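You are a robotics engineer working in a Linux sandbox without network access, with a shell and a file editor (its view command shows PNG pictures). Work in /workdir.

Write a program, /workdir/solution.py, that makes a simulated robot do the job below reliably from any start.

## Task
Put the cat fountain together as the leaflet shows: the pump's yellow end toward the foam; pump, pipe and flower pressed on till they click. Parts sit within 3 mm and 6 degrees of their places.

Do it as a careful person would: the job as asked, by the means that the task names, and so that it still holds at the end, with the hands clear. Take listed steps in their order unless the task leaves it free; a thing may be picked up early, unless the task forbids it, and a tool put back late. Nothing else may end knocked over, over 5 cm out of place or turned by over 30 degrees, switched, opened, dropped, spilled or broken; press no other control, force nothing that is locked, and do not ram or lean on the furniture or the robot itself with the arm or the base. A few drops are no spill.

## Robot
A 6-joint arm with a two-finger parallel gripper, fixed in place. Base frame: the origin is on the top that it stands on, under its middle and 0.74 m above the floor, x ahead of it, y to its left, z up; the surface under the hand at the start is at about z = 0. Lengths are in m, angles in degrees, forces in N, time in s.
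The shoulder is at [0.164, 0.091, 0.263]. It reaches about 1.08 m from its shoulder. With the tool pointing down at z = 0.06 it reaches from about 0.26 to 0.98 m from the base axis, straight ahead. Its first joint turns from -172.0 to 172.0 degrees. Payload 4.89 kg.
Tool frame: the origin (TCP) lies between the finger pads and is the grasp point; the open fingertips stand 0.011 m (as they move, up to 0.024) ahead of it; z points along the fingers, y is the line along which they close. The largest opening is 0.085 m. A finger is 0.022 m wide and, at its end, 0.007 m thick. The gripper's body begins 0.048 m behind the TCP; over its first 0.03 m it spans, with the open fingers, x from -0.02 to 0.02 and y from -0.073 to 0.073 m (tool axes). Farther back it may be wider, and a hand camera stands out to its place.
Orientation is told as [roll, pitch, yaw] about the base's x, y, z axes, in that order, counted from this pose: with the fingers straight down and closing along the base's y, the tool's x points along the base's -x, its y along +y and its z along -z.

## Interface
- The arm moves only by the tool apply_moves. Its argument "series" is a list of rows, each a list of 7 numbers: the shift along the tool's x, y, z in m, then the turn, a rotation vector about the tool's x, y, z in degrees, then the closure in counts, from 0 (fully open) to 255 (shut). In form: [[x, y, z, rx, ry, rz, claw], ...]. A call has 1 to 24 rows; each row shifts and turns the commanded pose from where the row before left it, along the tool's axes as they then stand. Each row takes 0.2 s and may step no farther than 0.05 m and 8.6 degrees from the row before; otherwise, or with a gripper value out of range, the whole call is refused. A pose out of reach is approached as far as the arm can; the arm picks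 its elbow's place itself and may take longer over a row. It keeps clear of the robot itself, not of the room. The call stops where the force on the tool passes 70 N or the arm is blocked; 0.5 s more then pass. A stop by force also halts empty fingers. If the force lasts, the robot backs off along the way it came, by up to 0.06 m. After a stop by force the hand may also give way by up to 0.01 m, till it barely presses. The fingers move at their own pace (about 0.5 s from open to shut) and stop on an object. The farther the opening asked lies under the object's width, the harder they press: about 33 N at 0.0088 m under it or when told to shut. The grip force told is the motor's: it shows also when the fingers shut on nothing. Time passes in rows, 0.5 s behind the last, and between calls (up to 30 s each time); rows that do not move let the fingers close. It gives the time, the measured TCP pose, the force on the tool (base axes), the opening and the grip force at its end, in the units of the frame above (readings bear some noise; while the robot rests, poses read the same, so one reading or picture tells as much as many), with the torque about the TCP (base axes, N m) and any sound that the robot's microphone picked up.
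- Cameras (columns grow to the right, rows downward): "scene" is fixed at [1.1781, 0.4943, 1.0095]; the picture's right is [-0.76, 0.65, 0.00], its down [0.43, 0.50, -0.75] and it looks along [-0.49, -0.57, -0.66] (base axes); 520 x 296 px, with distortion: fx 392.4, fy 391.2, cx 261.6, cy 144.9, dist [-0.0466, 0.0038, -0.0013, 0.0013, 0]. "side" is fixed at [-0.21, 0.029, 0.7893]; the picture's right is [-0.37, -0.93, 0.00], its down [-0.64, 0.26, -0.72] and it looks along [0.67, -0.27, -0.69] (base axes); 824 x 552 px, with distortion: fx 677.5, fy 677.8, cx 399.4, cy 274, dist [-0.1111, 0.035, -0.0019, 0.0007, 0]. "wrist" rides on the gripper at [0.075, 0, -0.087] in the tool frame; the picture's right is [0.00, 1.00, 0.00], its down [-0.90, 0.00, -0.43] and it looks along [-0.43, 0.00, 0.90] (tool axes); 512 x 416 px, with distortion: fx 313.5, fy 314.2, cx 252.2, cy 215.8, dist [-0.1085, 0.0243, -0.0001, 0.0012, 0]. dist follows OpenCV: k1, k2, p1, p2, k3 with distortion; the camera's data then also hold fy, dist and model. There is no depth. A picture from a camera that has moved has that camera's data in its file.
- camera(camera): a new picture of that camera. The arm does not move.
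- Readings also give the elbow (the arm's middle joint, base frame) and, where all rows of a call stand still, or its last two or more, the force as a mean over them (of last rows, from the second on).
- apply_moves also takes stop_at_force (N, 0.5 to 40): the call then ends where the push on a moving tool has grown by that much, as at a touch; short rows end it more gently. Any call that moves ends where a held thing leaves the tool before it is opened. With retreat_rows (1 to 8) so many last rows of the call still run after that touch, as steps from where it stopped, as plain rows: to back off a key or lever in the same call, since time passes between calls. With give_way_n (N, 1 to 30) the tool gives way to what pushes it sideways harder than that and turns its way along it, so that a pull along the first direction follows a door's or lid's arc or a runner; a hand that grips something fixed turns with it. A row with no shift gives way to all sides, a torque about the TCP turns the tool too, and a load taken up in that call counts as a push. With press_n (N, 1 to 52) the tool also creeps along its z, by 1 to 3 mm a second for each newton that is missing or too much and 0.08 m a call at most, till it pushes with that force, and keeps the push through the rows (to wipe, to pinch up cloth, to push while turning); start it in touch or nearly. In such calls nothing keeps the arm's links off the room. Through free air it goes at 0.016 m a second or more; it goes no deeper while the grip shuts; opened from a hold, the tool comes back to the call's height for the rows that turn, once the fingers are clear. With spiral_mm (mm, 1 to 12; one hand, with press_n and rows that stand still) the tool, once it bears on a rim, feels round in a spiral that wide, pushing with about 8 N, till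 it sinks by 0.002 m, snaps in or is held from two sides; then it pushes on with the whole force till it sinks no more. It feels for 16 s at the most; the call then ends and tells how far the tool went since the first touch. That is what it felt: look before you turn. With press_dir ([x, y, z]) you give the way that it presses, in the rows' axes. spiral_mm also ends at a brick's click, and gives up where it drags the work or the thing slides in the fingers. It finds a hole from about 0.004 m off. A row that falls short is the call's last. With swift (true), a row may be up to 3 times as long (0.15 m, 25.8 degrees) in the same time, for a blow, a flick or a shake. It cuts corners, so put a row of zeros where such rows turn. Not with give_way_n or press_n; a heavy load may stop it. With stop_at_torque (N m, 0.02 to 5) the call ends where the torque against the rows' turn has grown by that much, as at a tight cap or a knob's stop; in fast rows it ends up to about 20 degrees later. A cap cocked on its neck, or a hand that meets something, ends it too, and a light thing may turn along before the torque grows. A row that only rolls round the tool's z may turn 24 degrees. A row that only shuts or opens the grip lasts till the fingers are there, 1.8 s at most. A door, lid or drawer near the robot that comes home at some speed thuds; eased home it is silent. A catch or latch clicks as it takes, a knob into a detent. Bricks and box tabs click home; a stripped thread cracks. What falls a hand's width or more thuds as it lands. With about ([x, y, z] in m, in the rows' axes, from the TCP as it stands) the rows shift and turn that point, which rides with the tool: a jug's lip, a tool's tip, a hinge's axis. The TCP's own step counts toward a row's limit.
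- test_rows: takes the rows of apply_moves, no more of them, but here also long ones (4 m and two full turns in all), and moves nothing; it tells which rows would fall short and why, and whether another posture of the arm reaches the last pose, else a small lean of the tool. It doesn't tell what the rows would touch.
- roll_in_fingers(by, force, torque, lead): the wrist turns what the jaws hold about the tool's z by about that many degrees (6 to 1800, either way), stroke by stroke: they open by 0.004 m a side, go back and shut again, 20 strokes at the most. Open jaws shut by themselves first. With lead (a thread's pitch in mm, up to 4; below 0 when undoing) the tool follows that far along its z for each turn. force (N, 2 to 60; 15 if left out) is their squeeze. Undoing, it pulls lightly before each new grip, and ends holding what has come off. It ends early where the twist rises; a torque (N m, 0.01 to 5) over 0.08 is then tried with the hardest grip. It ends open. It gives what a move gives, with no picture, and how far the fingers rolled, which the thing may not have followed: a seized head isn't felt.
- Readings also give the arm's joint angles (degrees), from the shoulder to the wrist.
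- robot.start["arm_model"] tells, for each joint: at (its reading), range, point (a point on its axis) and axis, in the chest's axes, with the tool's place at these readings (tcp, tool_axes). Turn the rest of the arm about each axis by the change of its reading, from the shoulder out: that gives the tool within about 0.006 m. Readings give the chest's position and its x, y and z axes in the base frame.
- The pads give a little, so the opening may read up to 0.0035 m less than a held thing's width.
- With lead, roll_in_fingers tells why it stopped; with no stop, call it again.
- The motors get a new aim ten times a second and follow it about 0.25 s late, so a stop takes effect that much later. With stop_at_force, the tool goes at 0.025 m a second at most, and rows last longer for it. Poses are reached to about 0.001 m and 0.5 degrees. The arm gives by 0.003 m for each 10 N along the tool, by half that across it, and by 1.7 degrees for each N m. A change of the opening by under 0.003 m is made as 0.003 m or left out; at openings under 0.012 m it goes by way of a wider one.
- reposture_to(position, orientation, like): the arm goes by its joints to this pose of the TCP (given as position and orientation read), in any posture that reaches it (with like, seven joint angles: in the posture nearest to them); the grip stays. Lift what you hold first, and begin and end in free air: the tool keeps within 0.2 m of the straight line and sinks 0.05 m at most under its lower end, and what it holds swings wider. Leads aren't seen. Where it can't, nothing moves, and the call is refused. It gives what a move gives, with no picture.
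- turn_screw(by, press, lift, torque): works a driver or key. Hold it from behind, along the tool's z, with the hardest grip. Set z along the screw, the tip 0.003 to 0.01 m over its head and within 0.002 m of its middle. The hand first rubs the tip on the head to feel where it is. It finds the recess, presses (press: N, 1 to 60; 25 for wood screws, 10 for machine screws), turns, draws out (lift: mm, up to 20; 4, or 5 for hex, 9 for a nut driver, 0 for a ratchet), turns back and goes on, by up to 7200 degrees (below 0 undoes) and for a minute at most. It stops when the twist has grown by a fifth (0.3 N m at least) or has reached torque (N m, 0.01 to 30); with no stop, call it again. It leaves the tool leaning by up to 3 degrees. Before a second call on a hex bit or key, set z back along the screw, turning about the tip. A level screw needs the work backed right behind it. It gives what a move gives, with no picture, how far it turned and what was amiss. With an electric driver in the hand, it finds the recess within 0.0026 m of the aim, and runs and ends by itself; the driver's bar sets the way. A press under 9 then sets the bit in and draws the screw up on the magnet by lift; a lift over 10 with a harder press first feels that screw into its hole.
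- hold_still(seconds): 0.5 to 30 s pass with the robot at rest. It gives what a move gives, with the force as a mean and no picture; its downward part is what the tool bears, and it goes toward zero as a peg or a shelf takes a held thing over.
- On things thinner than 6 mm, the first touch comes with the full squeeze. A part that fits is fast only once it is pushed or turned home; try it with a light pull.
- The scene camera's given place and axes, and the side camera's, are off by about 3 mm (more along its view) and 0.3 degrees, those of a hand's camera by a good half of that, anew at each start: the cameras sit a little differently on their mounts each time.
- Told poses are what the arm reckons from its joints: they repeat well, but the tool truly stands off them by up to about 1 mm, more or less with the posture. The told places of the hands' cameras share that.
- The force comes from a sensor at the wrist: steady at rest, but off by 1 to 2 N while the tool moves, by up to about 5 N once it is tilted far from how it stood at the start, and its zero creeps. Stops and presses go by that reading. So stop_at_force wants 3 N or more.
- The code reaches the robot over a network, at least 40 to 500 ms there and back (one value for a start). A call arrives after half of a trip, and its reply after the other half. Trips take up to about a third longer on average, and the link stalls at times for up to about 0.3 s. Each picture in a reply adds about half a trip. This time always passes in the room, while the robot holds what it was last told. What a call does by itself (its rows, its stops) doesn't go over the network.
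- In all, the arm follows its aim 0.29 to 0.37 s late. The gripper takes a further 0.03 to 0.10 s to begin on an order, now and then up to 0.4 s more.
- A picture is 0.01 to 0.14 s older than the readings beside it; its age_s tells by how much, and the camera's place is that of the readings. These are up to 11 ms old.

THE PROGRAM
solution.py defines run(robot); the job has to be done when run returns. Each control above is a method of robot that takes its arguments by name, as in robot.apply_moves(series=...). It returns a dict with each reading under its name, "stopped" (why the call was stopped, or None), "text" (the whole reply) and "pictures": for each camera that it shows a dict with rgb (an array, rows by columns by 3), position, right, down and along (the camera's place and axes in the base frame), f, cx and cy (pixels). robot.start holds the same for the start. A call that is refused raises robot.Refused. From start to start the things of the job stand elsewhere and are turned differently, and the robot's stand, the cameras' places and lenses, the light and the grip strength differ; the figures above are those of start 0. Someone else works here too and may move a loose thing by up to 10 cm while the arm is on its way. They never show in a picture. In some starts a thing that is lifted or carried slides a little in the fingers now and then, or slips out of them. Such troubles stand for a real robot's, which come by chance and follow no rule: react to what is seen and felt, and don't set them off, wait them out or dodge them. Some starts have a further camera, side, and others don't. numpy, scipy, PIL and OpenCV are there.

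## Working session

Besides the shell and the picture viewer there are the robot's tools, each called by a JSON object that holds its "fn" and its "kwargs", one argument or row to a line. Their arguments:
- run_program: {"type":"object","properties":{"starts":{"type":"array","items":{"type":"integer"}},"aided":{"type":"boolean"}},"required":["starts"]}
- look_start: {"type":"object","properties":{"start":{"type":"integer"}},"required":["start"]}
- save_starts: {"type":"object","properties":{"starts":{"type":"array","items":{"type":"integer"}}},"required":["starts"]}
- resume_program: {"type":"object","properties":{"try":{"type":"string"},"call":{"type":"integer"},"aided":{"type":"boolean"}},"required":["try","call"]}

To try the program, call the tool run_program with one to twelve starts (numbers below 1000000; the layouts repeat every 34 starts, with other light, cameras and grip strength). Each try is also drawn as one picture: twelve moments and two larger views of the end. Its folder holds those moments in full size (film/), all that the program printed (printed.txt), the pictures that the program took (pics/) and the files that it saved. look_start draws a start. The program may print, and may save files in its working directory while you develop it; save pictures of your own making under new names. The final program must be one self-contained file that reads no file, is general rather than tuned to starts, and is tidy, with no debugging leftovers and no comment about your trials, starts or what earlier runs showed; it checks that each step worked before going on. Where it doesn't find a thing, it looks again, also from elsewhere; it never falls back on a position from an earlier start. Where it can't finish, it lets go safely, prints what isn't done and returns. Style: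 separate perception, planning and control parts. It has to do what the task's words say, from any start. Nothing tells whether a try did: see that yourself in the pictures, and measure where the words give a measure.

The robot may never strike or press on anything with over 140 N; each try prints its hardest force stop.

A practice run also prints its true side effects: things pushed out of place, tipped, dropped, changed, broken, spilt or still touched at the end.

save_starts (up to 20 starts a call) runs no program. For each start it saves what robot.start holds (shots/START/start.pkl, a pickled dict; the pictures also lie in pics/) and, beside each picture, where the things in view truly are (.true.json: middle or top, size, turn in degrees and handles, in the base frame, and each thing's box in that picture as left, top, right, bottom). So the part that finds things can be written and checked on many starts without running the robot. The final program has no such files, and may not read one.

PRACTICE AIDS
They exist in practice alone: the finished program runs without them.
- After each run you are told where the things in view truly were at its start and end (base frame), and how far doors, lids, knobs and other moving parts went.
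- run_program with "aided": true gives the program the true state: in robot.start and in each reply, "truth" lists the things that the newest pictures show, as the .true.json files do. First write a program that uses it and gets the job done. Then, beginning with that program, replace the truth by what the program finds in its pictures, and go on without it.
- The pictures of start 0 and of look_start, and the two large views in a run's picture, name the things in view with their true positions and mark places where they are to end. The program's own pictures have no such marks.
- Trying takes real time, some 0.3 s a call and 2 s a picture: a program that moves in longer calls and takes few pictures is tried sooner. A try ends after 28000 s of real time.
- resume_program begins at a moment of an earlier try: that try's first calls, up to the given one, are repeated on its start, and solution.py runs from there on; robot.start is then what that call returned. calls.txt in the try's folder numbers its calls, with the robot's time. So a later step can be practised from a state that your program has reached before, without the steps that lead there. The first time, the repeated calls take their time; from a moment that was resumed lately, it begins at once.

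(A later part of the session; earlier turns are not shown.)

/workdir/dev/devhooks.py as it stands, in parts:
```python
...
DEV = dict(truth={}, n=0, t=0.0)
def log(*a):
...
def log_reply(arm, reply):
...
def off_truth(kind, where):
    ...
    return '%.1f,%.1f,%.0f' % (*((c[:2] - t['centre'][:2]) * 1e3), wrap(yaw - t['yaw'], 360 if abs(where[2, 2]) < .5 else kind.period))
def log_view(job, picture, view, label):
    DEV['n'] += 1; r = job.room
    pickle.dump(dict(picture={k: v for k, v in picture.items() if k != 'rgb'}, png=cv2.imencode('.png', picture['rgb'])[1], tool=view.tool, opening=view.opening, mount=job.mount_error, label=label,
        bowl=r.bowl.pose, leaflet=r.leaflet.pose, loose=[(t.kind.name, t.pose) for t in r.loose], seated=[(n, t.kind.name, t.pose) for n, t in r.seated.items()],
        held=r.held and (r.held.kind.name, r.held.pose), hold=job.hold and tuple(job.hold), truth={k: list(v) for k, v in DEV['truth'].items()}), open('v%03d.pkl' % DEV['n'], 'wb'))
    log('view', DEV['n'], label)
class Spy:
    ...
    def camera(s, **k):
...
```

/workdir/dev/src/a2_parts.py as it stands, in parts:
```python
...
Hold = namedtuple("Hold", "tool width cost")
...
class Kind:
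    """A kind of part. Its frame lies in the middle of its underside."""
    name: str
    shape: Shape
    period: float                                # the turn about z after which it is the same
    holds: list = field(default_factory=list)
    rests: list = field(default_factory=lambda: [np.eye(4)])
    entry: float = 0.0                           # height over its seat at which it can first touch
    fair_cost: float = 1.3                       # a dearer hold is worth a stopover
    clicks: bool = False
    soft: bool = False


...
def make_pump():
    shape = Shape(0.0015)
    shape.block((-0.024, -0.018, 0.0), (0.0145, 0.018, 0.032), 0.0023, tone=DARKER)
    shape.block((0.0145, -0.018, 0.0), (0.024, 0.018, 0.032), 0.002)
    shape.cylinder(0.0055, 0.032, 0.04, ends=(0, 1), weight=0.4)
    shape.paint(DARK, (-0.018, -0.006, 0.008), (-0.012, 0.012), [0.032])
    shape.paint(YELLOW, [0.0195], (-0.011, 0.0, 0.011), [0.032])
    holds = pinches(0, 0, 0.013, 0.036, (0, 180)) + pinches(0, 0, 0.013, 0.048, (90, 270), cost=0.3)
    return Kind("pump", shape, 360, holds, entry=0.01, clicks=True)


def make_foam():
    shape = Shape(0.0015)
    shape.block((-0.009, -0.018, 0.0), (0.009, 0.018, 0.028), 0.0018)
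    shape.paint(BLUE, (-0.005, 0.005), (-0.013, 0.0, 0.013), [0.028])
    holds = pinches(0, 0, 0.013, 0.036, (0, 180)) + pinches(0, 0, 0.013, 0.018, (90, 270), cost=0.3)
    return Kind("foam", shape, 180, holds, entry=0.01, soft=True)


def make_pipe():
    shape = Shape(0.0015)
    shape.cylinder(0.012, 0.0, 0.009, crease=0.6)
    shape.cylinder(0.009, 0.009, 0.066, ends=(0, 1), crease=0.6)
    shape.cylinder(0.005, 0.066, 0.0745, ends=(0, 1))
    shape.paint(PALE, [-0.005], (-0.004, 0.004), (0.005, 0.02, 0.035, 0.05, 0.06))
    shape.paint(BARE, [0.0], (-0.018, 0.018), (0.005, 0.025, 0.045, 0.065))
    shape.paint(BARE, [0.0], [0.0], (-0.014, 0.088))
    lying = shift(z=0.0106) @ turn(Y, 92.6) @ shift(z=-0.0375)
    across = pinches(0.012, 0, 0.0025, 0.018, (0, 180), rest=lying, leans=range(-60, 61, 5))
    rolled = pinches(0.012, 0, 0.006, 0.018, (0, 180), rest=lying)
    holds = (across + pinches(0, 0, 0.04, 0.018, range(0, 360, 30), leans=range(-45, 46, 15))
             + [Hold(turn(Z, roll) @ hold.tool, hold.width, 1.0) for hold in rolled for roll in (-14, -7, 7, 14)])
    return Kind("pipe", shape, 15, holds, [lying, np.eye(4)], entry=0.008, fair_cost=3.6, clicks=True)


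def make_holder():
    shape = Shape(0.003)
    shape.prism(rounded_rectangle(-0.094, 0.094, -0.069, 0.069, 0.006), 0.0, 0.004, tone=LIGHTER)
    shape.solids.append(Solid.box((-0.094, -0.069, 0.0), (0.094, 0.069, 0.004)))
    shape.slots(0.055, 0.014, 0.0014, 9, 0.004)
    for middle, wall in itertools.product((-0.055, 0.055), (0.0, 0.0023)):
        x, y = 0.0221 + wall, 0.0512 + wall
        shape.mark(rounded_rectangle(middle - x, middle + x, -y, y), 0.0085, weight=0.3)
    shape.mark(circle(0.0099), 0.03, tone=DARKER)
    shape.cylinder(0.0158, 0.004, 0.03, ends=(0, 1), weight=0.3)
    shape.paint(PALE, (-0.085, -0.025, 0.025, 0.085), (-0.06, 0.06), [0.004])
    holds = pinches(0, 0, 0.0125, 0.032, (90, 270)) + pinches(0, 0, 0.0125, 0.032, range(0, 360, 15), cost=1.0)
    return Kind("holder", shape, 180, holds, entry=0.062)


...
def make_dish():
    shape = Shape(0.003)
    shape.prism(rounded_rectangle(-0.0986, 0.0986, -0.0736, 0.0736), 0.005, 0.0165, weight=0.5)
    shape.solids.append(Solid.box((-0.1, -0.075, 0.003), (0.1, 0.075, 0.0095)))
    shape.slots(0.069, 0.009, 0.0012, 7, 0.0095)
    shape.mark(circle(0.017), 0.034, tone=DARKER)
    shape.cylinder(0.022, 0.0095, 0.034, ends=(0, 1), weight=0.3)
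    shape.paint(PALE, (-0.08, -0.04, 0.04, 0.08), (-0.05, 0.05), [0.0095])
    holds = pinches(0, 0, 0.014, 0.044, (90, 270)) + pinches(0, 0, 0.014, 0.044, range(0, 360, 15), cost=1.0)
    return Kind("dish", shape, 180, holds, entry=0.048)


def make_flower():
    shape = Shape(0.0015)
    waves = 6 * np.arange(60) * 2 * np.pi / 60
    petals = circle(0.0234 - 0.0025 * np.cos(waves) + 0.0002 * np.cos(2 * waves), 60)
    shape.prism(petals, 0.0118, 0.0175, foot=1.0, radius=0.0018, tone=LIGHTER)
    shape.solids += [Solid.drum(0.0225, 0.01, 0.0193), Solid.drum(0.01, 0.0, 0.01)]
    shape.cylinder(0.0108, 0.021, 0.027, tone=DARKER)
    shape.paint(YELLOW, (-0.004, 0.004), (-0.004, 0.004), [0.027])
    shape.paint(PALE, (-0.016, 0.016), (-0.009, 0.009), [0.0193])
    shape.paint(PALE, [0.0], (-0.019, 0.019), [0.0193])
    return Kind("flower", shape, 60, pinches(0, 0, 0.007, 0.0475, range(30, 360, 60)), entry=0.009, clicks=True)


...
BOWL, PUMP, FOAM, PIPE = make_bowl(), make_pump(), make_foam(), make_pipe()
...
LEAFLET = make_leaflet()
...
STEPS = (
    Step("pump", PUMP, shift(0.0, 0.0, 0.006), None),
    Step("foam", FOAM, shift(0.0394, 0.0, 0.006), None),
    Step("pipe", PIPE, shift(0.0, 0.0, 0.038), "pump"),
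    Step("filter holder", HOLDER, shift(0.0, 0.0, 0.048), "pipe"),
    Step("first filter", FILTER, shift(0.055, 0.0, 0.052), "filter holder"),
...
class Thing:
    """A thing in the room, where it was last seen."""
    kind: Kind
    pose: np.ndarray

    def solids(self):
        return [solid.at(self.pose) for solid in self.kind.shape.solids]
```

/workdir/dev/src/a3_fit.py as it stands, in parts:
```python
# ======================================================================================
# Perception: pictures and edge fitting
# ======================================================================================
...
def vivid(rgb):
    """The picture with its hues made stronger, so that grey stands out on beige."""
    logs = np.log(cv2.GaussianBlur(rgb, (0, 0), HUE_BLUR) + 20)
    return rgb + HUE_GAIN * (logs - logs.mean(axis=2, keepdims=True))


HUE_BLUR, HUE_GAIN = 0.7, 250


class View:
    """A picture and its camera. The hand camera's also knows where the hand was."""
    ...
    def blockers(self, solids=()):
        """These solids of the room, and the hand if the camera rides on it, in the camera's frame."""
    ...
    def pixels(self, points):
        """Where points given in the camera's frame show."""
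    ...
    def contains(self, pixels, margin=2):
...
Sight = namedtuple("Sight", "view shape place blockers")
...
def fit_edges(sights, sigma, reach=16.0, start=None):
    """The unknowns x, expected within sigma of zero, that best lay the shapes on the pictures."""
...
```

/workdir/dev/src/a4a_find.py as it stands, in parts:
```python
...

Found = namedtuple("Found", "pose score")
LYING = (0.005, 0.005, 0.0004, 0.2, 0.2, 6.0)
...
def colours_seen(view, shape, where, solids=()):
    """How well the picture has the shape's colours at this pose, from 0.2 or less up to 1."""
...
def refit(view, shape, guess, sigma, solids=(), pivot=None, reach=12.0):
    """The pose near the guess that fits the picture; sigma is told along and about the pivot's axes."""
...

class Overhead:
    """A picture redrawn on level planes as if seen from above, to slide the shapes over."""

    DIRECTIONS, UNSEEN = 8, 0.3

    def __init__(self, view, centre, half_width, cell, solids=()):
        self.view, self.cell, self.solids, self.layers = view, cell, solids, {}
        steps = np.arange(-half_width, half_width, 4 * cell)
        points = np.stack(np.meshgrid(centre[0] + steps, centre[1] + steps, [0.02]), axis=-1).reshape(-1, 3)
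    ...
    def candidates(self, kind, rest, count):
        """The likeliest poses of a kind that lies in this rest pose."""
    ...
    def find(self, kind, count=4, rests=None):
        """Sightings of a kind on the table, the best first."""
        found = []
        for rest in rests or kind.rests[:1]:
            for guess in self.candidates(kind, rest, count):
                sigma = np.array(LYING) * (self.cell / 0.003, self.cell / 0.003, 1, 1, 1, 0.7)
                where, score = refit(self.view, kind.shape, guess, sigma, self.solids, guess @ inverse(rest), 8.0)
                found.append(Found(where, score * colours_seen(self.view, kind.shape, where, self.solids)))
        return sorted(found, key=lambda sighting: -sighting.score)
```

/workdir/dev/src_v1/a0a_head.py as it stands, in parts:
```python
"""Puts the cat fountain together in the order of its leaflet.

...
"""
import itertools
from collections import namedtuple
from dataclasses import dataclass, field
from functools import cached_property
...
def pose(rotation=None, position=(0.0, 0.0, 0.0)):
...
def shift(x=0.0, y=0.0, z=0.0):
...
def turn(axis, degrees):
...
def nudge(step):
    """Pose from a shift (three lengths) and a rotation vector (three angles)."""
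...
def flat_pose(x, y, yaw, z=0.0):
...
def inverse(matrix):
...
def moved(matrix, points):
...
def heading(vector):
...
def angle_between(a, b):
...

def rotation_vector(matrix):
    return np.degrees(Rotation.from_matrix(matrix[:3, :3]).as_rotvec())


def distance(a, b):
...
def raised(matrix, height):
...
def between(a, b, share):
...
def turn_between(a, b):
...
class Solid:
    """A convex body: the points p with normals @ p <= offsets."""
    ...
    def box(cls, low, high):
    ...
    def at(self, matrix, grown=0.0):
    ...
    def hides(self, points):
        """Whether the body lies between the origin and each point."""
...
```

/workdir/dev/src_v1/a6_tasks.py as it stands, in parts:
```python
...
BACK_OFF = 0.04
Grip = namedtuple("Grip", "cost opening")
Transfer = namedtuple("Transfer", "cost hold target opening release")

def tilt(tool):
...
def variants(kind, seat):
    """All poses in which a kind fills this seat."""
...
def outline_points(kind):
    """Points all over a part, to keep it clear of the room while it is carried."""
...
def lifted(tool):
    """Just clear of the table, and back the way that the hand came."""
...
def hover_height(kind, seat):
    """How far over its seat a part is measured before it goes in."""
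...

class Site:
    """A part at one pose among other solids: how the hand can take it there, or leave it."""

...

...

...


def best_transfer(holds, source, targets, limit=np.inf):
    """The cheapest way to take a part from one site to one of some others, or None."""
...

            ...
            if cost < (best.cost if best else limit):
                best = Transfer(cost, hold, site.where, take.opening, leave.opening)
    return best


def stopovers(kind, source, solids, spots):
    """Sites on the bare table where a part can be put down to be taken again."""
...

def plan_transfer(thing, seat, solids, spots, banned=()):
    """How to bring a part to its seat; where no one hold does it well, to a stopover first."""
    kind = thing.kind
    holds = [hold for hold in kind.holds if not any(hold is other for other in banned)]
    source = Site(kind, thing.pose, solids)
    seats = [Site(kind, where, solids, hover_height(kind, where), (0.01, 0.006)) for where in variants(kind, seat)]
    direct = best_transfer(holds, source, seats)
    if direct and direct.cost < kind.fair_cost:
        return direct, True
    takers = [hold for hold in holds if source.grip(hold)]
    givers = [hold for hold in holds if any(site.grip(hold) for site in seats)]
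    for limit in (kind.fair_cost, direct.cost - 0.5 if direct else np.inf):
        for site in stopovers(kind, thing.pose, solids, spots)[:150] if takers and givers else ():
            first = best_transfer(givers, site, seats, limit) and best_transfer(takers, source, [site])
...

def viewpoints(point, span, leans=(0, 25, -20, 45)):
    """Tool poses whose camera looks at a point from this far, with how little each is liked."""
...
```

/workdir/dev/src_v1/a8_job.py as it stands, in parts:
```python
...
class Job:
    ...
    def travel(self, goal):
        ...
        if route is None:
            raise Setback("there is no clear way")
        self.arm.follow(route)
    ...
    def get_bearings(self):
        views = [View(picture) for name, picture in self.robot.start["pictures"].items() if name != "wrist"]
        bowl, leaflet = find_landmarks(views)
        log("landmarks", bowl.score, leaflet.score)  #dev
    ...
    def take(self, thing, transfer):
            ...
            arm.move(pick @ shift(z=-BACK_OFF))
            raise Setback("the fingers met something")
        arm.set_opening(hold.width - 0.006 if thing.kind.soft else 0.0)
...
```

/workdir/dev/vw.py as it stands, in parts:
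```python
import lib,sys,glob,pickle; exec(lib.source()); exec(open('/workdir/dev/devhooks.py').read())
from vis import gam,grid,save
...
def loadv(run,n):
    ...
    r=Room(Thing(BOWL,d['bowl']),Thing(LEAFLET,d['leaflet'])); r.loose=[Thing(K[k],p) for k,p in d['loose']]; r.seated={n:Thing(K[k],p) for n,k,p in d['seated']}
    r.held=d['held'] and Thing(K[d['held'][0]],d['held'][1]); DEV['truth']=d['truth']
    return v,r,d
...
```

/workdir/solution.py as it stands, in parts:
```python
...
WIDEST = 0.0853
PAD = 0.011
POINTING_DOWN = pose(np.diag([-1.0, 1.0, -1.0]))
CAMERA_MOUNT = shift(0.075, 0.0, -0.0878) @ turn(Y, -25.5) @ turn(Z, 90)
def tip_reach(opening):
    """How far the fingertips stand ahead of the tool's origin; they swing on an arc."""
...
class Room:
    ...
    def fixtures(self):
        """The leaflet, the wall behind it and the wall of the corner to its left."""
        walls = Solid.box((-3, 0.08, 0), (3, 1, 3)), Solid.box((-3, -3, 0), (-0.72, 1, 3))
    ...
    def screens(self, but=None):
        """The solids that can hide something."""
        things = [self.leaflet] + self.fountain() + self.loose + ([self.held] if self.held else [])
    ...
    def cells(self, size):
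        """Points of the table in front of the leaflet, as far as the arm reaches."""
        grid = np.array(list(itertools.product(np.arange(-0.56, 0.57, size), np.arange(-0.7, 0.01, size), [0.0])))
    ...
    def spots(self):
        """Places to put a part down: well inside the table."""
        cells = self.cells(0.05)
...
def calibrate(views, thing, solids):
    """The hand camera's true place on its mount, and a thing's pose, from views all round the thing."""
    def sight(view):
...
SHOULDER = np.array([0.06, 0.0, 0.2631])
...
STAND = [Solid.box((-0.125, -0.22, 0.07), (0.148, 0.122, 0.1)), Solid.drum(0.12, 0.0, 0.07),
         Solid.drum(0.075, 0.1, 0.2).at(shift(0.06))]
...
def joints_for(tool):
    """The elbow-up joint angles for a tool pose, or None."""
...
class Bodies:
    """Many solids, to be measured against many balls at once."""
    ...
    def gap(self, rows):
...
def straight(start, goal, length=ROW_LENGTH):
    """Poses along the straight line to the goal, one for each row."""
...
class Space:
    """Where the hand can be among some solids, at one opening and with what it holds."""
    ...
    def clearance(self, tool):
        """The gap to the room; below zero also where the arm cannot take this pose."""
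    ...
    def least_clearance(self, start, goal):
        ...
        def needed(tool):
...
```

```bash
cd /workdir/dev; python3 - <<'E'
def sub(p,a,b):
    s=open(p).read(); assert a in s,(p,a); open(p,'w').write(s.replace(a,b))
sub('src/a3_fit.py','''HUE_BLUR, HUE_GAIN = 0.7, 250


''','')
sub('src/a3_fit.py','HUE_BLUR','0.7'); sub('src/a3_fit.py','HUE_GAIN','200')
sub('src/a2_parts.py','''    clicks: bool = False
    soft: bool = False
''','''    knob: float = 0.0                            # height at which a part that clicks is pressed on
    soft: bool = False
    plain: float = 0.36                          # the score from which it counts as seen
''')
sub('src/a2_parts.py','entry=0.01, clicks=True','entry=0.008, knob=0.04, plain=0.3')
sub('src/a2_parts.py','entry=0.01, soft=True','entry=0.008, soft=True, plain=0.3')
sub('src/a2_parts.py','fair_cost=3.6, clicks=True','fair_cost=3.6, knob=0.0745, plain=0.27')
sub('src/a2_parts.py','entry=0.009, clicks=True','entry=0.009, knob=0.027, plain=0.3')
sub('src/a2_parts.py','holds, entry=0.062','holds, entry=0.064, plain=0.45')
sub('src/a2_parts.py','holds, entry=0.048','holds, entry=0.049, plain=0.38')
sub('src/a4a_find.py','''Found = namedtuple("Found", "pose score")''','''Found = namedtuple("Found", "pose score")''')
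sub('src/a4a_find.py','''                where, score = refit(self.view, kind.shape, guess, sigma, self.solids, guess @ inverse(rest), 8.0)
                found.append(Found(where, score * colours_seen(self.view, kind.shape, where, self.solids)))
''','''                found.append(recognise(self.view, kind.shape, guess, sigma, self.solids, guess @ inverse(rest), 8.0))
''')
sub('src/a4a_find.py','''class Overhead:''','''def recognise(view, shape, guess, sigma, solids=(), pivot=None, reach=12.0):
    """As refit, with the colours counted in the score."""
    where, score = refit(view, shape, guess, sigma, solids, pivot, reach)
    return Found(where, score * colours_seen(view, shape, where, solids))


class Overhead:''')
E
cat > src/a4b_eye.py <<'E'
# ======================================================================================
# Perception: the record of the room
# ======================================================================================

class Room:
    """What is known of the things on the table, and of the one in the hand."""

    def __init__(self, bowl, leaflet):
        self.bowl, self.leaflet = bowl, leaflet
        self.loose, self.seated = [], {}
        self.held, self.hold = None, None

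    def fountain(self):
        return [self.bowl] + list(self.seated.values())

    def move_fountain(self, bowl_pose):
        change = bowl_pose @ inverse(self.bowl.pose)
        for thing in self.fountain():
            thing.pose = change @ thing.pose

    def seat(self, step):
        """Where a step's part belongs: square with the bowl, and centred by the part that takes it."""
        seat = self.bowl.pose @ step.seat
        for base in STEPS:
            if base.name == step.base:
                seat[:2, 3] = (self.seated[base.name].pose @ inverse(base.seat) @ step.seat)[:2, 3]
        return seat

    def missing(self):
        """The kinds of the parts whose places are not known."""
        kinds = [step.kind for step in STEPS if step.name not in self.seated]
        for thing in self.loose + ([self.held] if self.held else []):
            kinds.remove(thing.kind)
        return kinds

    def fixtures(self):
        """The leaflet, the wall behind it and the wall of the corner to its left."""
        walls = Solid.box((-3, 0.08, 0), (3, 1, 3)), Solid.box((-3, -3, 0), (-0.72, 1, 3))
        return ([solid.at(self.leaflet.pose, 0.012) for solid in LEAFLET.shape.solids]
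                + [wall.at(self.leaflet.pose) for wall in walls])

    def obstacles(self, but=None):
        solids = self.fixtures() + [solid for thing in self.fountain() if thing is not but for solid in thing.solids()]
        return solids + [solid.at(thing.pose, 0.004) for thing in self.loose if thing is not but
                         for solid in thing.kind.shape.solids]

    def screens(self, but=None):
        """The solids that can hide something."""
        things = [self.leaflet] + self.fountain() + self.loose + ([self.held] if self.held else [])
        return STAND + [solid for thing in things if thing is not but for solid in thing.solids()]

    def cells(self, size):
        """Points of the table in front of the leaflet, as far as the arm reaches."""
        grid = np.array(list(itertools.product(np.arange(-0.56, 0.57, size), np.arange(-0.7, 0.01, size), [0.0])))
        grid = moved(self.leaflet.pose, grid)
        radius = np.linalg.norm(grid[:, :2] - SHOULDER[:2], axis=1)
        return grid[(radius > 0.17) & (radius < 1.08)]

    def spots(self):
        """Places to put a part down: well inside the table."""
        cells = self.cells(0.05)
        x, y, _ = moved(inverse(self.leaflet.pose), cells).T
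        return cells[(np.abs(x) < 0.34) & (y > -0.61) & (y < -0.15), :2]

    def has_space_for(self, thing):
        """Whether a thing could lie there: on the table, and not where another one is."""
        x, y = (inverse(self.leaflet.pose) @ thing.pose)[:2, 3]
        points = moved(thing.pose, outline_points(thing.kind)) * (1, 1, 0) + 0.003 * Z
        others = Bodies(STAND + [solid for other in self.fountain() + self.loose for solid in other.solids()])
        return abs(x) < 0.65 and -0.8 < y < 0.08 and others.gap(np.c_[points, np.zeros(len(points))]) > -0.001

    def admit(self, sightings):
        """Records the best of these (score, thing) pairs for the parts that are missing."""
        for score, thing in sorted(sightings, key=lambda sighting: -sighting[0] / sighting[1].kind.plain):
            if score > thing.kind.plain and thing.kind in self.missing() and self.has_space_for(thing):
                self.loose.append(thing)


def find_landmarks(views):
    """The bowl and the leaflet that stands behind it, as things; None if either does not show."""
    bowls = [found for view in views for found in Overhead(view, (0.3, 0.0), 1.0, 0.004, STAND).find(BOWL)]
    bowl = max(bowls, key=lambda found: found.score, default=Found(np.eye(4), 0.0))
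    leaflet = Found(np.eye(4), 0.0)
    for view in views:
        for found in Overhead(view, bowl.pose[:2, 3], 0.9, 0.008).find(LEAFLET, 10):
            x, y = (inverse(found.pose) @ bowl.pose)[:2, 3]
            if abs(x) < 0.5 and -0.7 < y < -0.12 and inverse(found.pose)[1, 3] < -0.25 and found.score > leaflet.score:
                leaflet = found
    log("landmarks", bowl.score, leaflet.score, off_truth(BOWL, bowl.pose))  #dev
    if bowl.score < 0.22 or leaflet.score < 0.3:
        return None
    return Thing(BOWL, levelled(bowl.pose)), Thing(LEAFLET, levelled(leaflet.pose))


def calibrate(views, thing, solids):
    """The hand camera's true place on its mount, and a thing's pose, from views all round the thing."""
    def sight(view):
        return Sight(view, thing.kind.shape,
                     lambda x: inverse(view.told @ nudge(x[3:])) @ thing.pose @ flat_pose(*x[:3]), view.blockers(solids))

    fit = fit_edges([sight(view) for view in views], (0.003, 0.003, 1.5, 0.002, 0.002, 0.002, 0.2, 0.2, 0.2), 10.0)
    return nudge(fit.x[3:]), Found(thing.pose @ flat_pose(*fit.x[:3]), fit.score)


def spot_parts(view, room, kinds, centre, half_width=0.45, cell=0.002):
    """Sightings of these kinds on the table round a point, as (score, thing) pairs."""
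    overhead = Overhead(view, centre, half_width, cell, room.screens())
    sightings = [(found.score, Thing(kind, found.pose)) for kind in kinds for found in overhead.find(kind, 4, kind.rests)]
    log("spot", [(t.kind.name, round(float(s), 2), off_truth(t.kind, t.pose)) for s, t in sightings if s > 0.75 * t.kind.plain])  #dev
    return sightings


def measure_lying(view, room, thing):
    """A loose part's pose from a close picture. Nearby fits compete, as it may have been nudged or turned."""
    kind, screens = thing.kind, room.screens(thing)
    best = recognise(view, kind.shape, thing.pose, LYING, screens)
    rest = min(kind.rests, key=lambda rest: angle_between(rest[2, :3], thing.pose[2, :3]))
    for found in Overhead(view, thing.pose[:2, 3], 0.16, 0.0015, screens).find(kind, 3, [rest]):
        if found.score > best.score + 0.05 and distance(found.pose, thing.pose) < 0.13:
            best = Found(nearest_variant(kind, found.pose, thing.pose) if rest[2, 2] > 0.99 else found.pose, found.score)
    log("lying", kind.name, best.score, off_truth(kind, best.pose), distance(best.pose, thing.pose) * 1e3)  #dev
    return best


def measure_held(view, room, expected):
    """The pose of the part in the fingers, and whether it has slid from where it is expected."""
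    thing = room.held
    pivot = view.tool @ shift(z=tip_reach(room.hold.width) - PAD)
    firm, slid = (refit(view, thing.kind.shape, expected, sigma, room.screens(thing), pivot, reach) for sigma, reach in
                  (((0.0005, 0.0004, 0.0005, 0.3, 0.6, 0.5), 5.0), ((0.004, 0.0006, 0.004, 1.0, 6.0, 2.5), 30.0)))
    for name, f in (("firm", firm), ("slid", slid)):  #dev
        c = inverse(pivot) @ f.pose @ inverse(expected) @ pivot  #dev
        if f is firm or f.score > firm.score + 0.03: log("held", thing.kind.name, name, c[:3, 3] * 1e3, rotation_vector(c), f.score)  #dev
    return (slid, True) if slid.score > firm.score + 0.07 else (firm, False)


def measure_fountain(view, room, guess=None, sigma=(0.003, 0.003, 1.5)):
    """The bowl's pose, judged by all that is in it too; None where too little of it shows."""
    guess = room.bowl.pose if guess is None else guess
    before = inverse(view.camera) @ guess
    change = guess @ inverse(room.bowl.pose)

    def sight(thing):
        after = inverse(room.bowl.pose) @ thing.pose
        others = [solid.at(change) for other in room.fountain() if other is not thing for solid in other.solids()]
        others += room.held.solids() if room.held else []
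        return Sight(view, thing.kind.shape, lambda x: before @ flat_pose(*x) @ after, view.blockers(others))

    fit = fit_edges([sight(thing) for thing in room.fountain()], (*sigma, 0.0003), 12.0)
    log("fountain", fit.x * [1e3, 1e3, 1, 1e3], fit.score, fit.count, off_truth(BOWL, guess @ flat_pose(*fit.x[:3])))  #dev
    return Found(guess @ flat_pose(*fit.x[:3]), fit.score) if fit.count >= 70 else None


def find_fountain(view, room):
    """The bowl's pose after it has been moved; None if it does not show."""
    cover = room.seated.get("dish", room.bowl)
    rest = shift(z=cover.pose[2, 3])
    overhead = Overhead(view, cover.pose[:2, 3], 0.25, 0.002, room.held.solids() if room.held else [])
    guesses = [levelled(guess) @ turn(Z, yaw) for guess in overhead.candidates(cover.kind, rest, 3) for yaw in (0, 180)]
    found = [measure_fountain(view, room, guess) for guess in guesses if turn_between(guess, room.bowl.pose) < 90]
    return max(filter(None, found), key=lambda sighting: sighting.score, default=None)


def measure_placed(view, room, thing):
    """The pose of a part that has just been left in the bowl."""
    return refit(view, thing.kind.shape, thing.pose, (0.002, 0.002, 0.0015, 1.5, 1.5, 2.0), room.screens(thing))


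def nearest_variant(kind, where, near):
    return min(variants(kind, where), key=lambda variant: turn_between(variant, near))


E
python3 - <<'E'
def sub(p,a,b):
    s=open(p).read(); assert a in s,(p,a); open(p,'w').write(s.replace(a,b))
sub('src/a0a_head.py','''def rotation_vector''','''def levelled(matrix):
    """The nearest pose that stands flat on the table."""
    return flat_pose(*matrix[:2, 3], heading(matrix[:2, 0]))


def rotation_vector''')
sub('src/a6_tasks.py','Transfer = namedtuple("Transfer", "cost hold target opening release")','Transfer = namedtuple("Transfer", "cost hold target opening")')
sub('src/a6_tasks.py','take.opening, leave.opening)','take.opening)')
sub('src/a6_tasks.py','''def plan_transfer(thing, seat, solids, spots, banned=()):
    """How to bring a part to its seat; where no one hold does it well, to a stopover first."""
    kind = thing.kind
    holds = [hold for hold in kind.holds if not any(hold is other for other in banned)]
    source = Site(kind, thing.pose, solids)
    seats = [Site(kind, where, solids, hover_height(kind, where), (0.01, 0.006)) for where in variants(kind, seat)]
    direct = best_transfer(holds, source, seats)
    if direct and direct.cost < kind.fair_cost:
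        return direct, True
''','''def seat_sites(kind, seat, solids):
    return [Site(kind, where, solids, hover_height(kind, where), (0.01, 0.006)) for where in variants(kind, seat)]


def plan_transfer(room, thing, step, banned):
    """How to bring a part to its seat, and True; where no one hold does it well, to a stopover, and False."""
    kind, solids = thing.kind, room.obstacles(thing)
    holds = [hold for hold in kind.holds
             if all(turn_between(thing.pose @ hold.tool, tool) > 12 or distance(thing.pose @ hold.tool, tool) > 0.02
                    for tool in banned)]
    source = Site(kind, thing.pose, solids, rise_from(room, thing))
    seats = seat_sites(kind, room.seat(step), solids)
    direct = best_transfer(holds, source, seats)
    if direct and direct.cost < kind.fair_cost:
        return direct, True
''')
sub('src/a6_tasks.py','stopovers(kind, thing.pose, solids, spots)[:150]','stopovers(kind, thing.pose, solids, room.spots())[:150]')
sub('src/a6_tasks.py','''class Site:''','''def rise_from(room, thing):
    """How far a part has to go straight up to be out of the bowl; None for one on the table."""
    inside = (np.abs((inverse(room.bowl.pose) @ thing.pose)[:2, 3]) < (0.1, 0.075)).all()
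    return hover_height(thing.kind, thing.pose) if inside else None


class Site:''')
s=open('src/a6_tasks.py').read()
s=s[:s.index('def viewpoints')]+'''def plan_release(hold, sites):
    """The first of these sites at which a part held this way can be let go, and the opening for it."""
    for site in sites:
        grip = site.grip(hold)
        if grip:
            return site.where, grip.opening
    return None, None


def plan_press(room, thing):
    """The most upright pose in which the shut fingertips rest on a part's top, or None."""
    space = Space(room.obstacles(thing), 0.0)
    top = moved(thing.pose, (0.0, 0.0, thing.kind.knob))
    for lean in (0, 8, -8, 16, -16, 25, -25):
        tools = [flat_pose(*top[:2], yaw, top[2]) @ turn(Y, lean) @ POINTING_DOWN @ shift(z=-tip_reach(0.0))
                 for yaw in range(0, 360, 30)]
        tools = [tool for tool in tools if space.least_clearance(tool, raised(tool, 0.03)) > 0.003]
        if tools:
            return min(tools, key=lambda tool: abs(joints_for(tool)[5]))
    return None


def free_space(room, opening):
    """Where the hand can go, with what it holds."""
    if not room.held:
        return Space(room.obstacles(), opening)
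    return Space(room.obstacles(), room.hold.width, moved(inverse(room.hold.tool), outline_points(room.held.kind)))


def viewpoints(room, space, tool, point, span, subject=None, unlike=()):
    """Tool poses whose camera sees a point from this far, the best first: near the tool, and unlike some others."""
    joints, screens, options = joints_for(tool), room.screens(subject), []
    for yaw, lean in itertools.product(range(0, 360, 30), (0, 25, -20, 45)):
        option = flat_pose(*point[:2], yaw, point[2]) @ turn(Y, lean) @ POINTING_DOWN @ inverse(CAMERA_MOUNT @ shift(z=span))
        if space.clearance(option) > 0.03:
            to_camera = inverse(option @ CAMERA_MOUNT)
            hidden = any(solid.at(to_camera).hides(moved(to_camera, [point]))[0] for solid in screens)
            alike = sum(max(0.0, 100 - turn_between(option, other)) / 30 for other in unlike)
            cost = abs(lean - 10) / 60 + 3 * hidden + alike + np.abs(joints_for(option) - joints).max() / 200
            options.append((cost, len(options), option))
    return [option for *_, option in sorted(options)]


class Coverage:
    """Which parts of the table are still to be looked at, those near a point first."""

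    def __init__(self, room, near, spread):
        self.room, self.cells = room, room.cells(0.04)
        self.wanted = np.exp(-np.linalg.norm(self.cells[:, :2] - near[:2], axis=1) / spread)
        self.apart = spatial.distance.cdist(self.cells, self.cells)

    def next_point(self, span):
        """Where to look from this far, or None when all has been seen."""
        if (self.wanted > 0).mean() < 0.03:
            return None
        index = np.argmax(np.exp(-(2 * self.apart / span) ** 2) @ self.wanted * (0.3 + (self.wanted > 0)))
        self.wanted[self.apart[index] < 0.2 * span] = 0
        return self.cells[index] + 0.03 * Z

    def cover(self, view, span):
        seen = moved(inverse(view.camera), self.cells)
        screens = STAND + self.room.leaflet.solids()
        hidden = np.any([solid.hides(seen) for solid in view.blockers(screens)], axis=0)
        self.wanted[view.contains(view.pixels(seen), 35) & (seen[:, 2] < 1.45 * span) & ~hidden] = 0


'''
open('src/a6_tasks.py','w').write(s)
E
cat > src/a7_arm.py <<'E'
# ======================================================================================
# Control: the arm
# ======================================================================================

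class Setback(Exception):
    """Something went wrong in a way that looking again may mend."""


class Arm:
    """Moves the hand. Rows build on the commanded pose, so that is tracked here as the aim."""

    def __init__(self, robot):
        self.robot, self.claw, self.clicks = robot, 0, 0
        self._read(robot.start)
        self.aim = self.tool

    def _read(self, reply):
        rotation = Rotation.from_euler("xyz", reply["orientation"], degrees=True).as_matrix()
        self.tool = pose(rotation, reply["position"]) @ POINTING_DOWN
        self.opening, self.force = reply["grip_width"], np.array(reply["contact_force"])
        self.stopped = reply.get("stopped")
        self.clicks += bool(re.search("heard:.*(snap|click)", reply.get("text", "")))
        log_reply(self, reply)  #dev

    def _send(self, tools, **options):
        steps = [inverse(a) @ b for a, b in zip([self.aim] + tools, tools)]
        rows = [[*map(float, step[:3, 3]), *map(float, rotation_vector(step)), self.claw] for step in steps]
        self._read(self.robot.apply_moves(series=rows, **options))
        self.aim = self.tool if self.stopped else tools[-1]

    def follow(self, tools):
        """Goes through free air, a row for each pose."""
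        for first in range(0, len(tools), 24):
            self._send(tools[first:first + 24])
            if self.stopped or distance(self.aim, self.tool) > 0.008:
                self.aim = self.tool
                raise Setback(f"the arm stopped on its way ({self.stopped})")
        astray = distance(self.aim, self.tool) > 0.002 or turn_between(self.aim, self.tool) > 1
        self.aim = between(self.aim, self.tool, 1.0 if astray else 0.2)

    def move(self, goal, length=0.02):
        self.follow(straight(self.aim, goal, length))

    def feel(self, goal, force=4.0, length=0.003):
        """Goes straight toward the goal until it touches something; tells whether it did."""
        start = self.aim
        way = goal[:3, 3] - start[:3, 3]
        self._send(straight(start, goal, max(length, np.linalg.norm(way) / 23)), stop_at_force=force)
        if self.stopped and "row's line" in self.stopped:
            self.aim = between(start, goal, (self.tool[:3, 3] - start[:3, 3]) @ way / (way @ way))
        return bool(self.stopped)

    def press_till_click(self, force, depth):
        """Pushes down step by step, up to this force and depth, and eases off; tells whether it clicked."""
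        start, clicks, top, rest = self.aim, self.clicks, self.tool[2, 3], self.force[2]
        for _ in range(12):
            self._send([raised(self.aim, -0.001), raised(self.aim, -0.002)])
            log("push", self.force, (top - self.tool[2, 3]) * 1e3)  #dev
            if self.clicks > clicks or self.stopped or self.force[2] - rest > force or top - self.tool[2, 3] > depth:
                break
        self._send(straight(self.aim, self.tool if self.stopped else raised(start, self.tool[2, 3] - top), 0.004))
        return self.clicks > clicks

    def set_opening(self, opening, wait=True):
        self.claw = int(np.clip(round(255 * (1 - opening / WIDEST)), 0, 255))
        if wait:
            self._send([self.aim])

    def asked_opening(self):
        return WIDEST * (1 - self.claw / 255)


E
cat > src/a8_scout.py <<'E'
# ======================================================================================
# Control: looking
# ======================================================================================

class Scout:
    """Carries the hand camera about, and keeps the record of the room up to date."""

    def __init__(self, robot, arm):
        self.robot, self.arm = robot, arm
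        self.mount_error = np.eye(4)
        self.room = None
        self.phantoms = []

    def shoot(self):
        picture = self.robot.camera(camera="wrist")["pictures"]["wrist"]
        view = View(picture, self.arm.tool, self.arm.opening)
        view.camera = view.told @ self.mount_error
        if self.room and self.room.held:
            self.room.held.pose = self.arm.tool @ inverse(self.room.hold.tool)
        log_view(self, picture, view)  #dev
        return view

    def space(self):
        return free_space(self.room, self.arm.asked_opening())

    def travel(self, goal):
        route = self.space().route(self.arm.aim, goal)
        if route is None:
            raise Setback("there is no clear way")
        self.arm.follow(route)

    def look_at(self, point, span, subject=None, unlike=()):
        """A picture of a point from about this far, or None if the camera cannot get there."""
        space = self.space()
        for scale in (1.0, 0.8, 1.25):
            for tool in viewpoints(self.room, space, self.arm.aim, point, scale * span, subject, unlike)[:3]:
                route = space.route(self.arm.aim, tool)
                if route:
                    self.arm.follow(route)
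                    return self.shoot()
        return None

    def find_room(self):
        """Finds the bowl and the leaflet by the fixed cameras, else by turning the hand where it is."""
        views = [View(picture) for name, picture in self.robot.start["pictures"].items() if name != "wrist"]
        home = self.arm.aim
        for yaw in (0, 70, 140, -70, -140, None):
            landmarks = find_landmarks(views)
            if landmarks:
                self.room = Room(*landmarks)
                return
            if yaw is not None and Space([], WIDEST).least_clearance(home, home @ turn(Z, yaw)) > 0:
                self.arm.move(home @ turn(Z, yaw))
                views.append(self.shoot())
                self.arm.move(home)
        raise Setback("the bowl and the leaflet were not found")

    def measure_bowl(self):
        """Looks at the empty bowl from three sides, which also tells how the camera sits on the hand."""
        room, views = self.room, []
        for span in (0.27, 0.22, 0.3):
            centre = moved(room.bowl.pose, (0, 0, 0.04))
            view = self.look_at(centre, span, room.bowl, [view.tool for view in views])
            if view is None:
                raise Setback("the bowl cannot be looked at")
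            found = Overhead(view, centre, 0.25, 0.002, room.screens(room.bowl)).find(BOWL)
            log("bowl", [round(float(f.score), 2) for f in found], found and off_truth(BOWL, found[0].pose))  #dev
            if found and found[0].score > 0.3:
                views = [other for other in views if distance(found[0].pose, room.bowl.pose) < 0.012] + [view]
                room.bowl.pose = levelled(found[0].pose)
        if len(views) < 2:
            raise Setback("the bowl is not where it seemed to be")
        fits = [calibrate(views, Thing(BOWL, room.bowl.pose @ turn(Z, yaw)), room.screens(room.bowl)) for yaw in (0, 180)]
        self.mount_error, found = max(fits, key=lambda fit: fit[1].score)
        log("mount", self.mount_error[:3, 3] * 1e3, rotation_vector(self.mount_error), [f[1].score for f in fits], off_truth(BOWL, found.pose))  #dev
        room.bowl.pose = found.pose

    def search(self, near, spread, needed=None):
        """Looks over the table, from a point outward, until the missing parts or the needed kind are found."""
        room, known, sightings = self.room, list(self.room.loose), []
        for span in (0.42, 0.28):
            coverage = Coverage(room, near, spread)
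            while (point := coverage.next_point(span)) is not None:
                view = self.look_at(point, span)
                if view is None:
                    continue
                coverage.cover(view, span)
                room.loose = list(known)
                for score, thing in spot_parts(view, room, set(room.missing()), point):
                    doubts = sum(other.kind is thing.kind and distance(other.pose, thing.pose) < 0.02
                                 for other in self.phantoms)
                    sightings.append((score * 0.7 ** doubts, thing))
                room.admit(sightings)
                log("missing", [k.name for k in room.missing()])  #dev
                if not room.missing() or any(thing.kind is needed for thing in room.loose):
                    return
            if needed is None:
                return

    def confirm(self, thing):
        """Measures a loose part from where the hand is; it is a setback if the part has moved."""
        before, found = thing.pose, measure_lying(self.shoot(), self.room, thing)
        if found.score < 0.85 * thing.kind.plain:
            self.room.loose.remove(thing)
            self.phantoms.append(thing)
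            raise Setback("the part is not where it was seen")
        thing.pose = found.pose
        if distance(before, thing.pose) > 0.012 or turn_between(before, thing.pose) > 12:
            raise Setback("the part has been moved")

    def track_fountain(self, view, sigma=(0.003, 0.003, 1.5)):
        """Follows the bowl in a picture, if it shows there; tells whether it stands where it stood."""
        before, found = self.room.bowl.pose, measure_fountain(view, self.room, sigma=sigma)
        if found and found.score < 0.3:
            found = max(found, find_fountain(view, self.room) or found, key=lambda sighting: sighting.score)
            if found.score < 0.3:
                return False
        if found:
            self.room.move_fountain(found.pose)
        return distance(before, self.room.bowl.pose) < 0.008

    def review_fountain(self):
        """Looks at the bowl from farther off, and from other sides if need be."""
        room, tools = self.room, []
        for span in (0.26, 0.34, 0.42):
            view = self.look_at(moved(room.bowl.pose, (0, 0, 0.07)), span, room.bowl, tools)
            if view and (self.track_fountain(view) or self.track_fountain(view)):
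                return view
            tools.append(self.arm.aim)
        raise Setback("the bowl was not found again")


E
rm src/a8_job.py; cat > src/a9_job.py <<'E'
# ======================================================================================
# Control: the job
# ======================================================================================

class Job:
    """Fetches and fits the parts one after the other, and mends what goes wrong."""

    ATTEMPTS = 10
    SEATED = 0.0032  # a part that touches higher than this over its seat bears on a rim
    OFFSETS = ((0, 0), (0, 0), (0.0013, 0), (-0.0013, 0), (0, 0.0013), (0, -0.0013), (0.0025, 0), (-0.0025, 0))

    def __init__(self, robot):
        self.arm = Arm(robot)
        self.scout = Scout(robot, self.arm)
        self.room = None
        self.done = []
        self.grasp = None      # the tool in the held part's frame, as last known for sure
        self.origin = None     # where the part in work was last on the table
        self.banned = []       # tool poses that the arm did not get to

    def assemble(self):
        self.arm.set_opening(WIDEST, wait=False)
        self.scout.find_room()
        self.room = self.scout.room
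        self.persist("bowl", self.scout.measure_bowl)
        self.persist("parts", lambda: self.scout.search(self.room.bowl.pose[:3, 3], 0.5))
        for step in STEPS:
            self.origin, self.banned = self.room.bowl.pose, []
            self.persist(step.name, lambda: self.fit(step))
            if step.kind.knob:
                self.persist(step.name, lambda: self.press_home(step))
            self.done.append(step.name)

    def persist(self, name, action):
        for _ in range(self.ATTEMPTS):
            try:
                return action()
            except Setback as setback:
                print(f"{name}: {setback}")
                self.recover()
        raise Setback(f"gave up on the {name}")

    def fit(self, step):
        """Brings a step's part to its seat, by way of stopovers where that is needed."""
        for _ in range(4):
            if step.name in self.room.seated:
                return
            thing = self.locate(step.kind)
            transfer, direct = plan_transfer(self.room, thing, step, self.banned)
            if transfer is None:
                self.banned = []
                self.room.loose.remove(thing)
                raise Setback("there is no way to take the part there")
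            log("PLAN", step.name, direct, transfer.cost, tilt(thing.pose @ transfer.hold.tool), tilt(transfer.target @ transfer.hold.tool))  #dev
            self.take(thing, transfer)
            if direct:
                return self.insert(step, transfer.target)
            self.put_down(transfer.target)
        raise Setback("the part does not come to lie as it should")

    def locate(self, kind):
        room = self.room
        for forget in (False, True):
            if not any(thing.kind is kind for thing in room.loose):
                room.loose = [] if forget else room.loose
                self.scout.search(self.origin[:3, 3], 0.15, None if forget else kind)
        things = [thing for thing in room.loose if thing.kind is kind]
        if not things:
            raise Setback("the part was not found")
        return min(things, key=lambda thing: distance(thing.pose, self.origin))

    # Taking a part

    def take(self, thing, transfer):
        arm, scout, room, hold = self.arm, self.scout, self.room, transfer.hold
        self.origin, rise = thing.pose, rise_from(room, thing)
        arm.set_opening(transfer.opening, wait=False)
        space, pick = scout.space(), thing.pose @ hold.tool
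        back = next((back for back in (0.11, 0.08, 0.06) if space.least_clearance(
            pick @ shift(z=-back), pick @ shift(z=-BACK_OFF)) > 0.002), BACK_OFF)
        self.banned.append(pick)
        scout.travel(pick @ shift(z=-back))
        self.banned.pop()
        scout.confirm(thing)
        arm.move(thing.pose @ hold.tool @ shift(z=-BACK_OFF))
        scout.confirm(thing)
        self.origin, pick = thing.pose, thing.pose @ hold.tool
        arm.move(pick @ shift(z=0.005 - BACK_OFF))
        if arm.feel(pick, 6.0, 0.005):
            arm.move(pick @ shift(z=-BACK_OFF))
            self.banned.append(pick)
            raise Setback("the fingers met something")
        arm.set_opening(hold.width - 0.006 if thing.kind.soft else 0.0)
        log("gripped", arm.opening, hold.width)  #dev
        if not self.grips(thing.kind, hold):
            arm.set_opening(transfer.opening)
            arm.move(pick @ shift(z=-BACK_OFF))
            raise Setback("the fingers did not close on the part")
        room.loose.remove(thing)
        room.held, room.hold, self.grasp = thing, hold, hold.tool
        arm.follow(straight(arm.aim, raised(arm.aim, rise or 0.012), 0.006) + ([] if rise else [lifted(arm.aim)]))
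        self.check_hold()

    def grips(self, kind, hold):
        return kind.soft or abs(self.arm.opening - hold.width + 0.001) < 0.004

    def check_hold(self):
        """Measures the part in the fingers and gives the picture; it is a setback if the part is gone."""
        room, view = self.room, self.scout.shoot()
        found, slid = measure_held(view, room, view.tool @ inverse(self.grasp))
        if found.score < 0.25 or not self.grips(room.held.kind, room.hold):
            self.origin, room.held = room.held.pose, None
            raise Setback("the part has left the fingers")
        room.held.pose = found.pose
        room.hold = room.hold._replace(tool=inverse(found.pose) @ view.tool)
        self.grasp = room.hold.tool if slid else self.grasp
        return view

    # Putting it down

    def let_go(self, opening):
        arm, room, thing = self.arm, self.room, self.room.held
        thing.pose = arm.tool @ inverse(room.hold.tool)
        arm.set_opening(opening)
        room.held = None
        return thing

    def put_down(self, place):
        """Leaves the held part on the table, at this place if it can be, else at a free one nearby."""
        arm, room, kind = self.arm, self.room, self.room.held.kind
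        sites = stopovers(kind, place, room.obstacles(), room.spots())
        if room.has_space_for(Thing(kind, place)):
            sites.insert(0, Site(kind, place, room.obstacles(), spares=(0.012, 0.007)))
        place, opening = plan_release(room.hold, sites)
        if place is None:
            raise Setback("there is no place to put the part down")
        self.scout.travel(lifted(place @ room.hold.tool))
        self.check_hold()
        arm.move(raised(place, 0.008) @ room.hold.tool)
        arm.feel(raised(place, -0.004) @ room.hold.tool, 4.0, 0.002)
        thing = self.let_go(opening)
        thing.pose = self.origin = place
        room.loose.append(thing)
        arm.move(arm.aim @ shift(z=-BACK_OFF), 0.015)

    def insert(self, step, planned):
        """Carries the held part over its seat, feeds it in, lets go and looks at the result."""
        arm, room, kind = self.arm, self.room, step.kind
        variant = inverse(room.seat(step)) @ planned
        hover = hover_height(kind, planned)
        self.scout.travel(raised(planned, hover) @ room.hold.tool)
        self.aim_at(step, variant, hover)
        for offset in self.OFFSETS:
            self.aim_at(step, variant, kind.entry + 0.008)
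            seat = room.seat(step) @ variant
            _, opening = plan_release(room.hold, [Site(kind, seat, room.obstacles(), hover, (0.01, 0.006))])
            if opening is None:
                raise Setback("the part cannot go in as it is held")
            clicks = arm.clicks
            if self.feed(kind, flat_pose(*moved(pose(turn(Z, heading(arm.aim[:2, 1]) - 90)[:3, :3]), (*offset, 0))[:2], 0) @ seat):
                break
        else:
            raise Setback("the part does not go in")
        if kind.knob and arm.clicks == clicks and tilt(arm.aim) < 15:
            arm.press_till_click(38.0, 0.004)
        thing = self.let_go(opening)
        thing.clicked = arm.clicks > clicks
        room.loose.append(thing)
        arm.move(arm.aim @ shift(z=-BACK_OFF), 0.015)
        self.inspect(step, thing)

    def aim_at(self, step, variant, height):
        """Holds the part this high over its seat, and measures the two in one picture."""
        room = self.room
        self.arm.move(raised(room.seat(step) @ variant, height) @ room.hold.tool)
        if not self.scout.track_fountain(self.check_hold()):
            raise Setback("the bowl has been moved")

    def feed(self, kind, seat):
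        """Lowers the held part till it touches; tells whether it went in. If not, it is raised again."""
        arm, hold = self.arm, self.room.hold
        arm.move(raised(seat, kind.entry + 0.004) @ hold.tool)
        for force in (4.0,) if kind.soft else (4.0, 9.0):
            touched = arm.feel(raised(seat, -0.006) @ hold.tool, force)
            error = inverse(seat) @ arm.tool @ inverse(hold.tool)
            log("touch", kind.name, error[:3, 3] * 1e3, rotation_vector(error), arm.force, touched)  #dev
            if touched and error[2, 3] < self.SEATED:
                return True
        arm.move(raised(seat, kind.entry + 0.008) @ hold.tool, 0.01)
        return False

    def inspect(self, step, thing):
        """Looks at a part that was left in the bowl, and records it as seated if it is."""
        arm, room = self.arm, self.room
        if self.scout.space().least_clearance(arm.aim, raised(arm.aim, 0.04)) > 0.002:
            arm.move(raised(arm.aim, 0.04))
        view = self.scout.shoot()
        found = measure_placed(view, room, thing)
        room.loose.remove(thing)
        room.seated[step.name] = thing
        thing.pose = found.pose
        self.scout.track_fountain(view)
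        thing.pose = nearest_variant(step.kind, found.pose, room.bowl.pose)
        error = inverse(room.bowl.pose @ step.seat) @ thing.pose
        log("CHECK", step.name, error[:3, 3] * 1e3, rotation_vector(error), found.score, thing.clicked)  #dev
        if found.score < 0.25 or np.linalg.norm(error[:3, 3]) > 0.0035 or angle_between(error[:3, 2], Z) > 4:
            del room.seated[step.name]
            room.loose.append(thing)
            raise Setback("the part does not sit right")

    def press_home(self, step):
        """Presses on a part that has not clicked yet with the shut fingertips."""
        arm, thing = self.arm, self.room.seated[step.name]
        if thing.clicked:
            return
        tool = plan_press(self.room, thing)
        if tool is None:
            raise Setback("the fingertips cannot get at the part")
        self.scout.travel(raised(tool, 0.03))
        arm.set_opening(0.0)
        clicks = arm.clicks
        arm.move(raised(tool, 0.008))
        if arm.feel(raised(tool, -0.006)) and arm.clicks == clicks:
            log("top", (arm.tool[2, 3] - tool[2, 3]) * 1e3)  #dev
            arm.press_till_click(45.0, 0.005)
        thing.clicked = arm.clicks > clicks
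        arm.move(raised(tool, 0.03), 0.01)
        arm.set_opening(0.05, wait=False)
        self.scout.review_fountain()
        if not thing.clicked:
            raise Setback("the part has not clicked")

    # After a setback

    def recover(self):
        """Gets the hand empty and clear again."""
        for _ in range(4):
            try:
                if self.room.held:
                    self.check_hold()
                    rise = rise_from(self.room, self.room.held)
                    if rise:
                        self.arm.move(raised(self.arm.aim, rise), 0.01)
                    self.put_down(self.origin)
                    self.scout.review_fountain()
                if self.scout.space().clearance(self.arm.aim) < 0.01:
                    self.arm.move(self.arm.aim @ shift(z=-0.03))
                return
            except Setback as setback:
                print(f"then: {setback}")
        raise Setback("the hand could not be freed")

    def finish(self):
        """Lets go of what is still held, low over whatever is beneath it, and draws the hand back."""
        arm = self.arm
        try:
            if self.room and self.room.held:
                for _ in range(5):
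                    if arm.feel(raised(arm.aim, -0.06)):
                        break
                self.let_go(self.room.hold.width + 0.01)
                arm.move(arm.aim @ shift(z=-BACK_OFF))
            if self.room and self.scout.space().least_clearance(arm.aim, raised(arm.aim, 0.08)) > 0:
                arm.move(raised(arm.aim, 0.08))
        except Setback as setback:
            print(f"drawing back: {setback}")


def run(robot):
    job = Job(robot)
    try:
        job.assemble()
    except (Setback, robot.Refused) as reason:
        print(f"Stopped: {reason}")
    job.finish()
    undone = [step.name for step in STEPS if step.name not in job.done]
    print("Not done: " + ", ".join(undone) if undone else "The fountain is put together.")
E
python3 - <<'E'
def sub(p,a,b):
    s=open(p).read(); assert a in s,(p,a); open(p,'w').write(s.replace(a,b))
sub('src/a0a_head.py','import itertools\n','import itertools\nimport re\n')
sub('src/a2_parts.py','''    pose: np.ndarray

''','''    pose: np.ndarray
    clicked: bool = False

''')
sub('devhooks.py','def log_view(job, picture, view, label):\n    DEV[\'n\'] += 1; r = job.room\n','def log_view(job, picture, view):\n    import sys; label = sys._getframe(2).f_code.co_name + "<" + sys._getframe(3).f_code.co_name\n    DEV[\'n\'] += 1; r = job.room or Room(Thing(BOWL, shift(9)), Thing(LEAFLET, shift(9)))\n')
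sub('devhooks.py','hold=job.hold and tuple(job.hold)','hold=r.hold and tuple(r.hold)')
sub('vw.py',"DEV['truth']=d['truth']","DEV['truth']=d['truth']; r.hold=d['hold'] and Hold(*d['hold'])")
E
grep -h "stopped" ../runs/008*/printed.txt | cut -c1-330 | head -3; grep -n "row's line" ../runs/00*/printed.txt | head -3 | cut -c1-400; python3 build.py; python3 -m pyflakes ../solution.py 2>&1 | head
```

```text
[69]    > stopped in row 6: the force on the tool changed by as much as was asked; 
[69] touch pump [ 0.25 -0.38  3.42] [-0.08  0.2  -0.1 ] [0.9 0.8 1.3] stopped in row 6: the force on the tool changed by as much as was asked; the commanded pose now lies on the row's line, as far along as the tool got
[105]    > stopped in row 6: the force on the tool changed by as much as was asked; 
../runs/007_start17/printed.txt:69:[0, 0, 0.002, 0, 0, 0] 12 {'stop_at_force': 4} [0.4494, -0.0501, 0.0242] [-0.1, 0.0, 0.1] [0.2, -0.3, 1.5] 76.8 stopped in row 10: the force on the tool changed by as much as was asked; the commanded pose now lies on the row's line, as far along as the tool got
../runs/007_start17/printed.txt:82:stopped in row 10: the force on the tool changed by as much as was asked; the commanded pose now lies on the row's line, as far along as the tool got
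../runs/008_start36/printed.txt:52:[69] touch pump [ 0.25 -0.38  3.42] [-0.08  0.2  -0.1 ] [0.9 0.8 1.3] stopped in row 6: the force on the tool changed by as much as was asked; the commanded pose now lies on the row's line, as far along as the tool got
1815 lines
python3.13: No module named pyflakes
```

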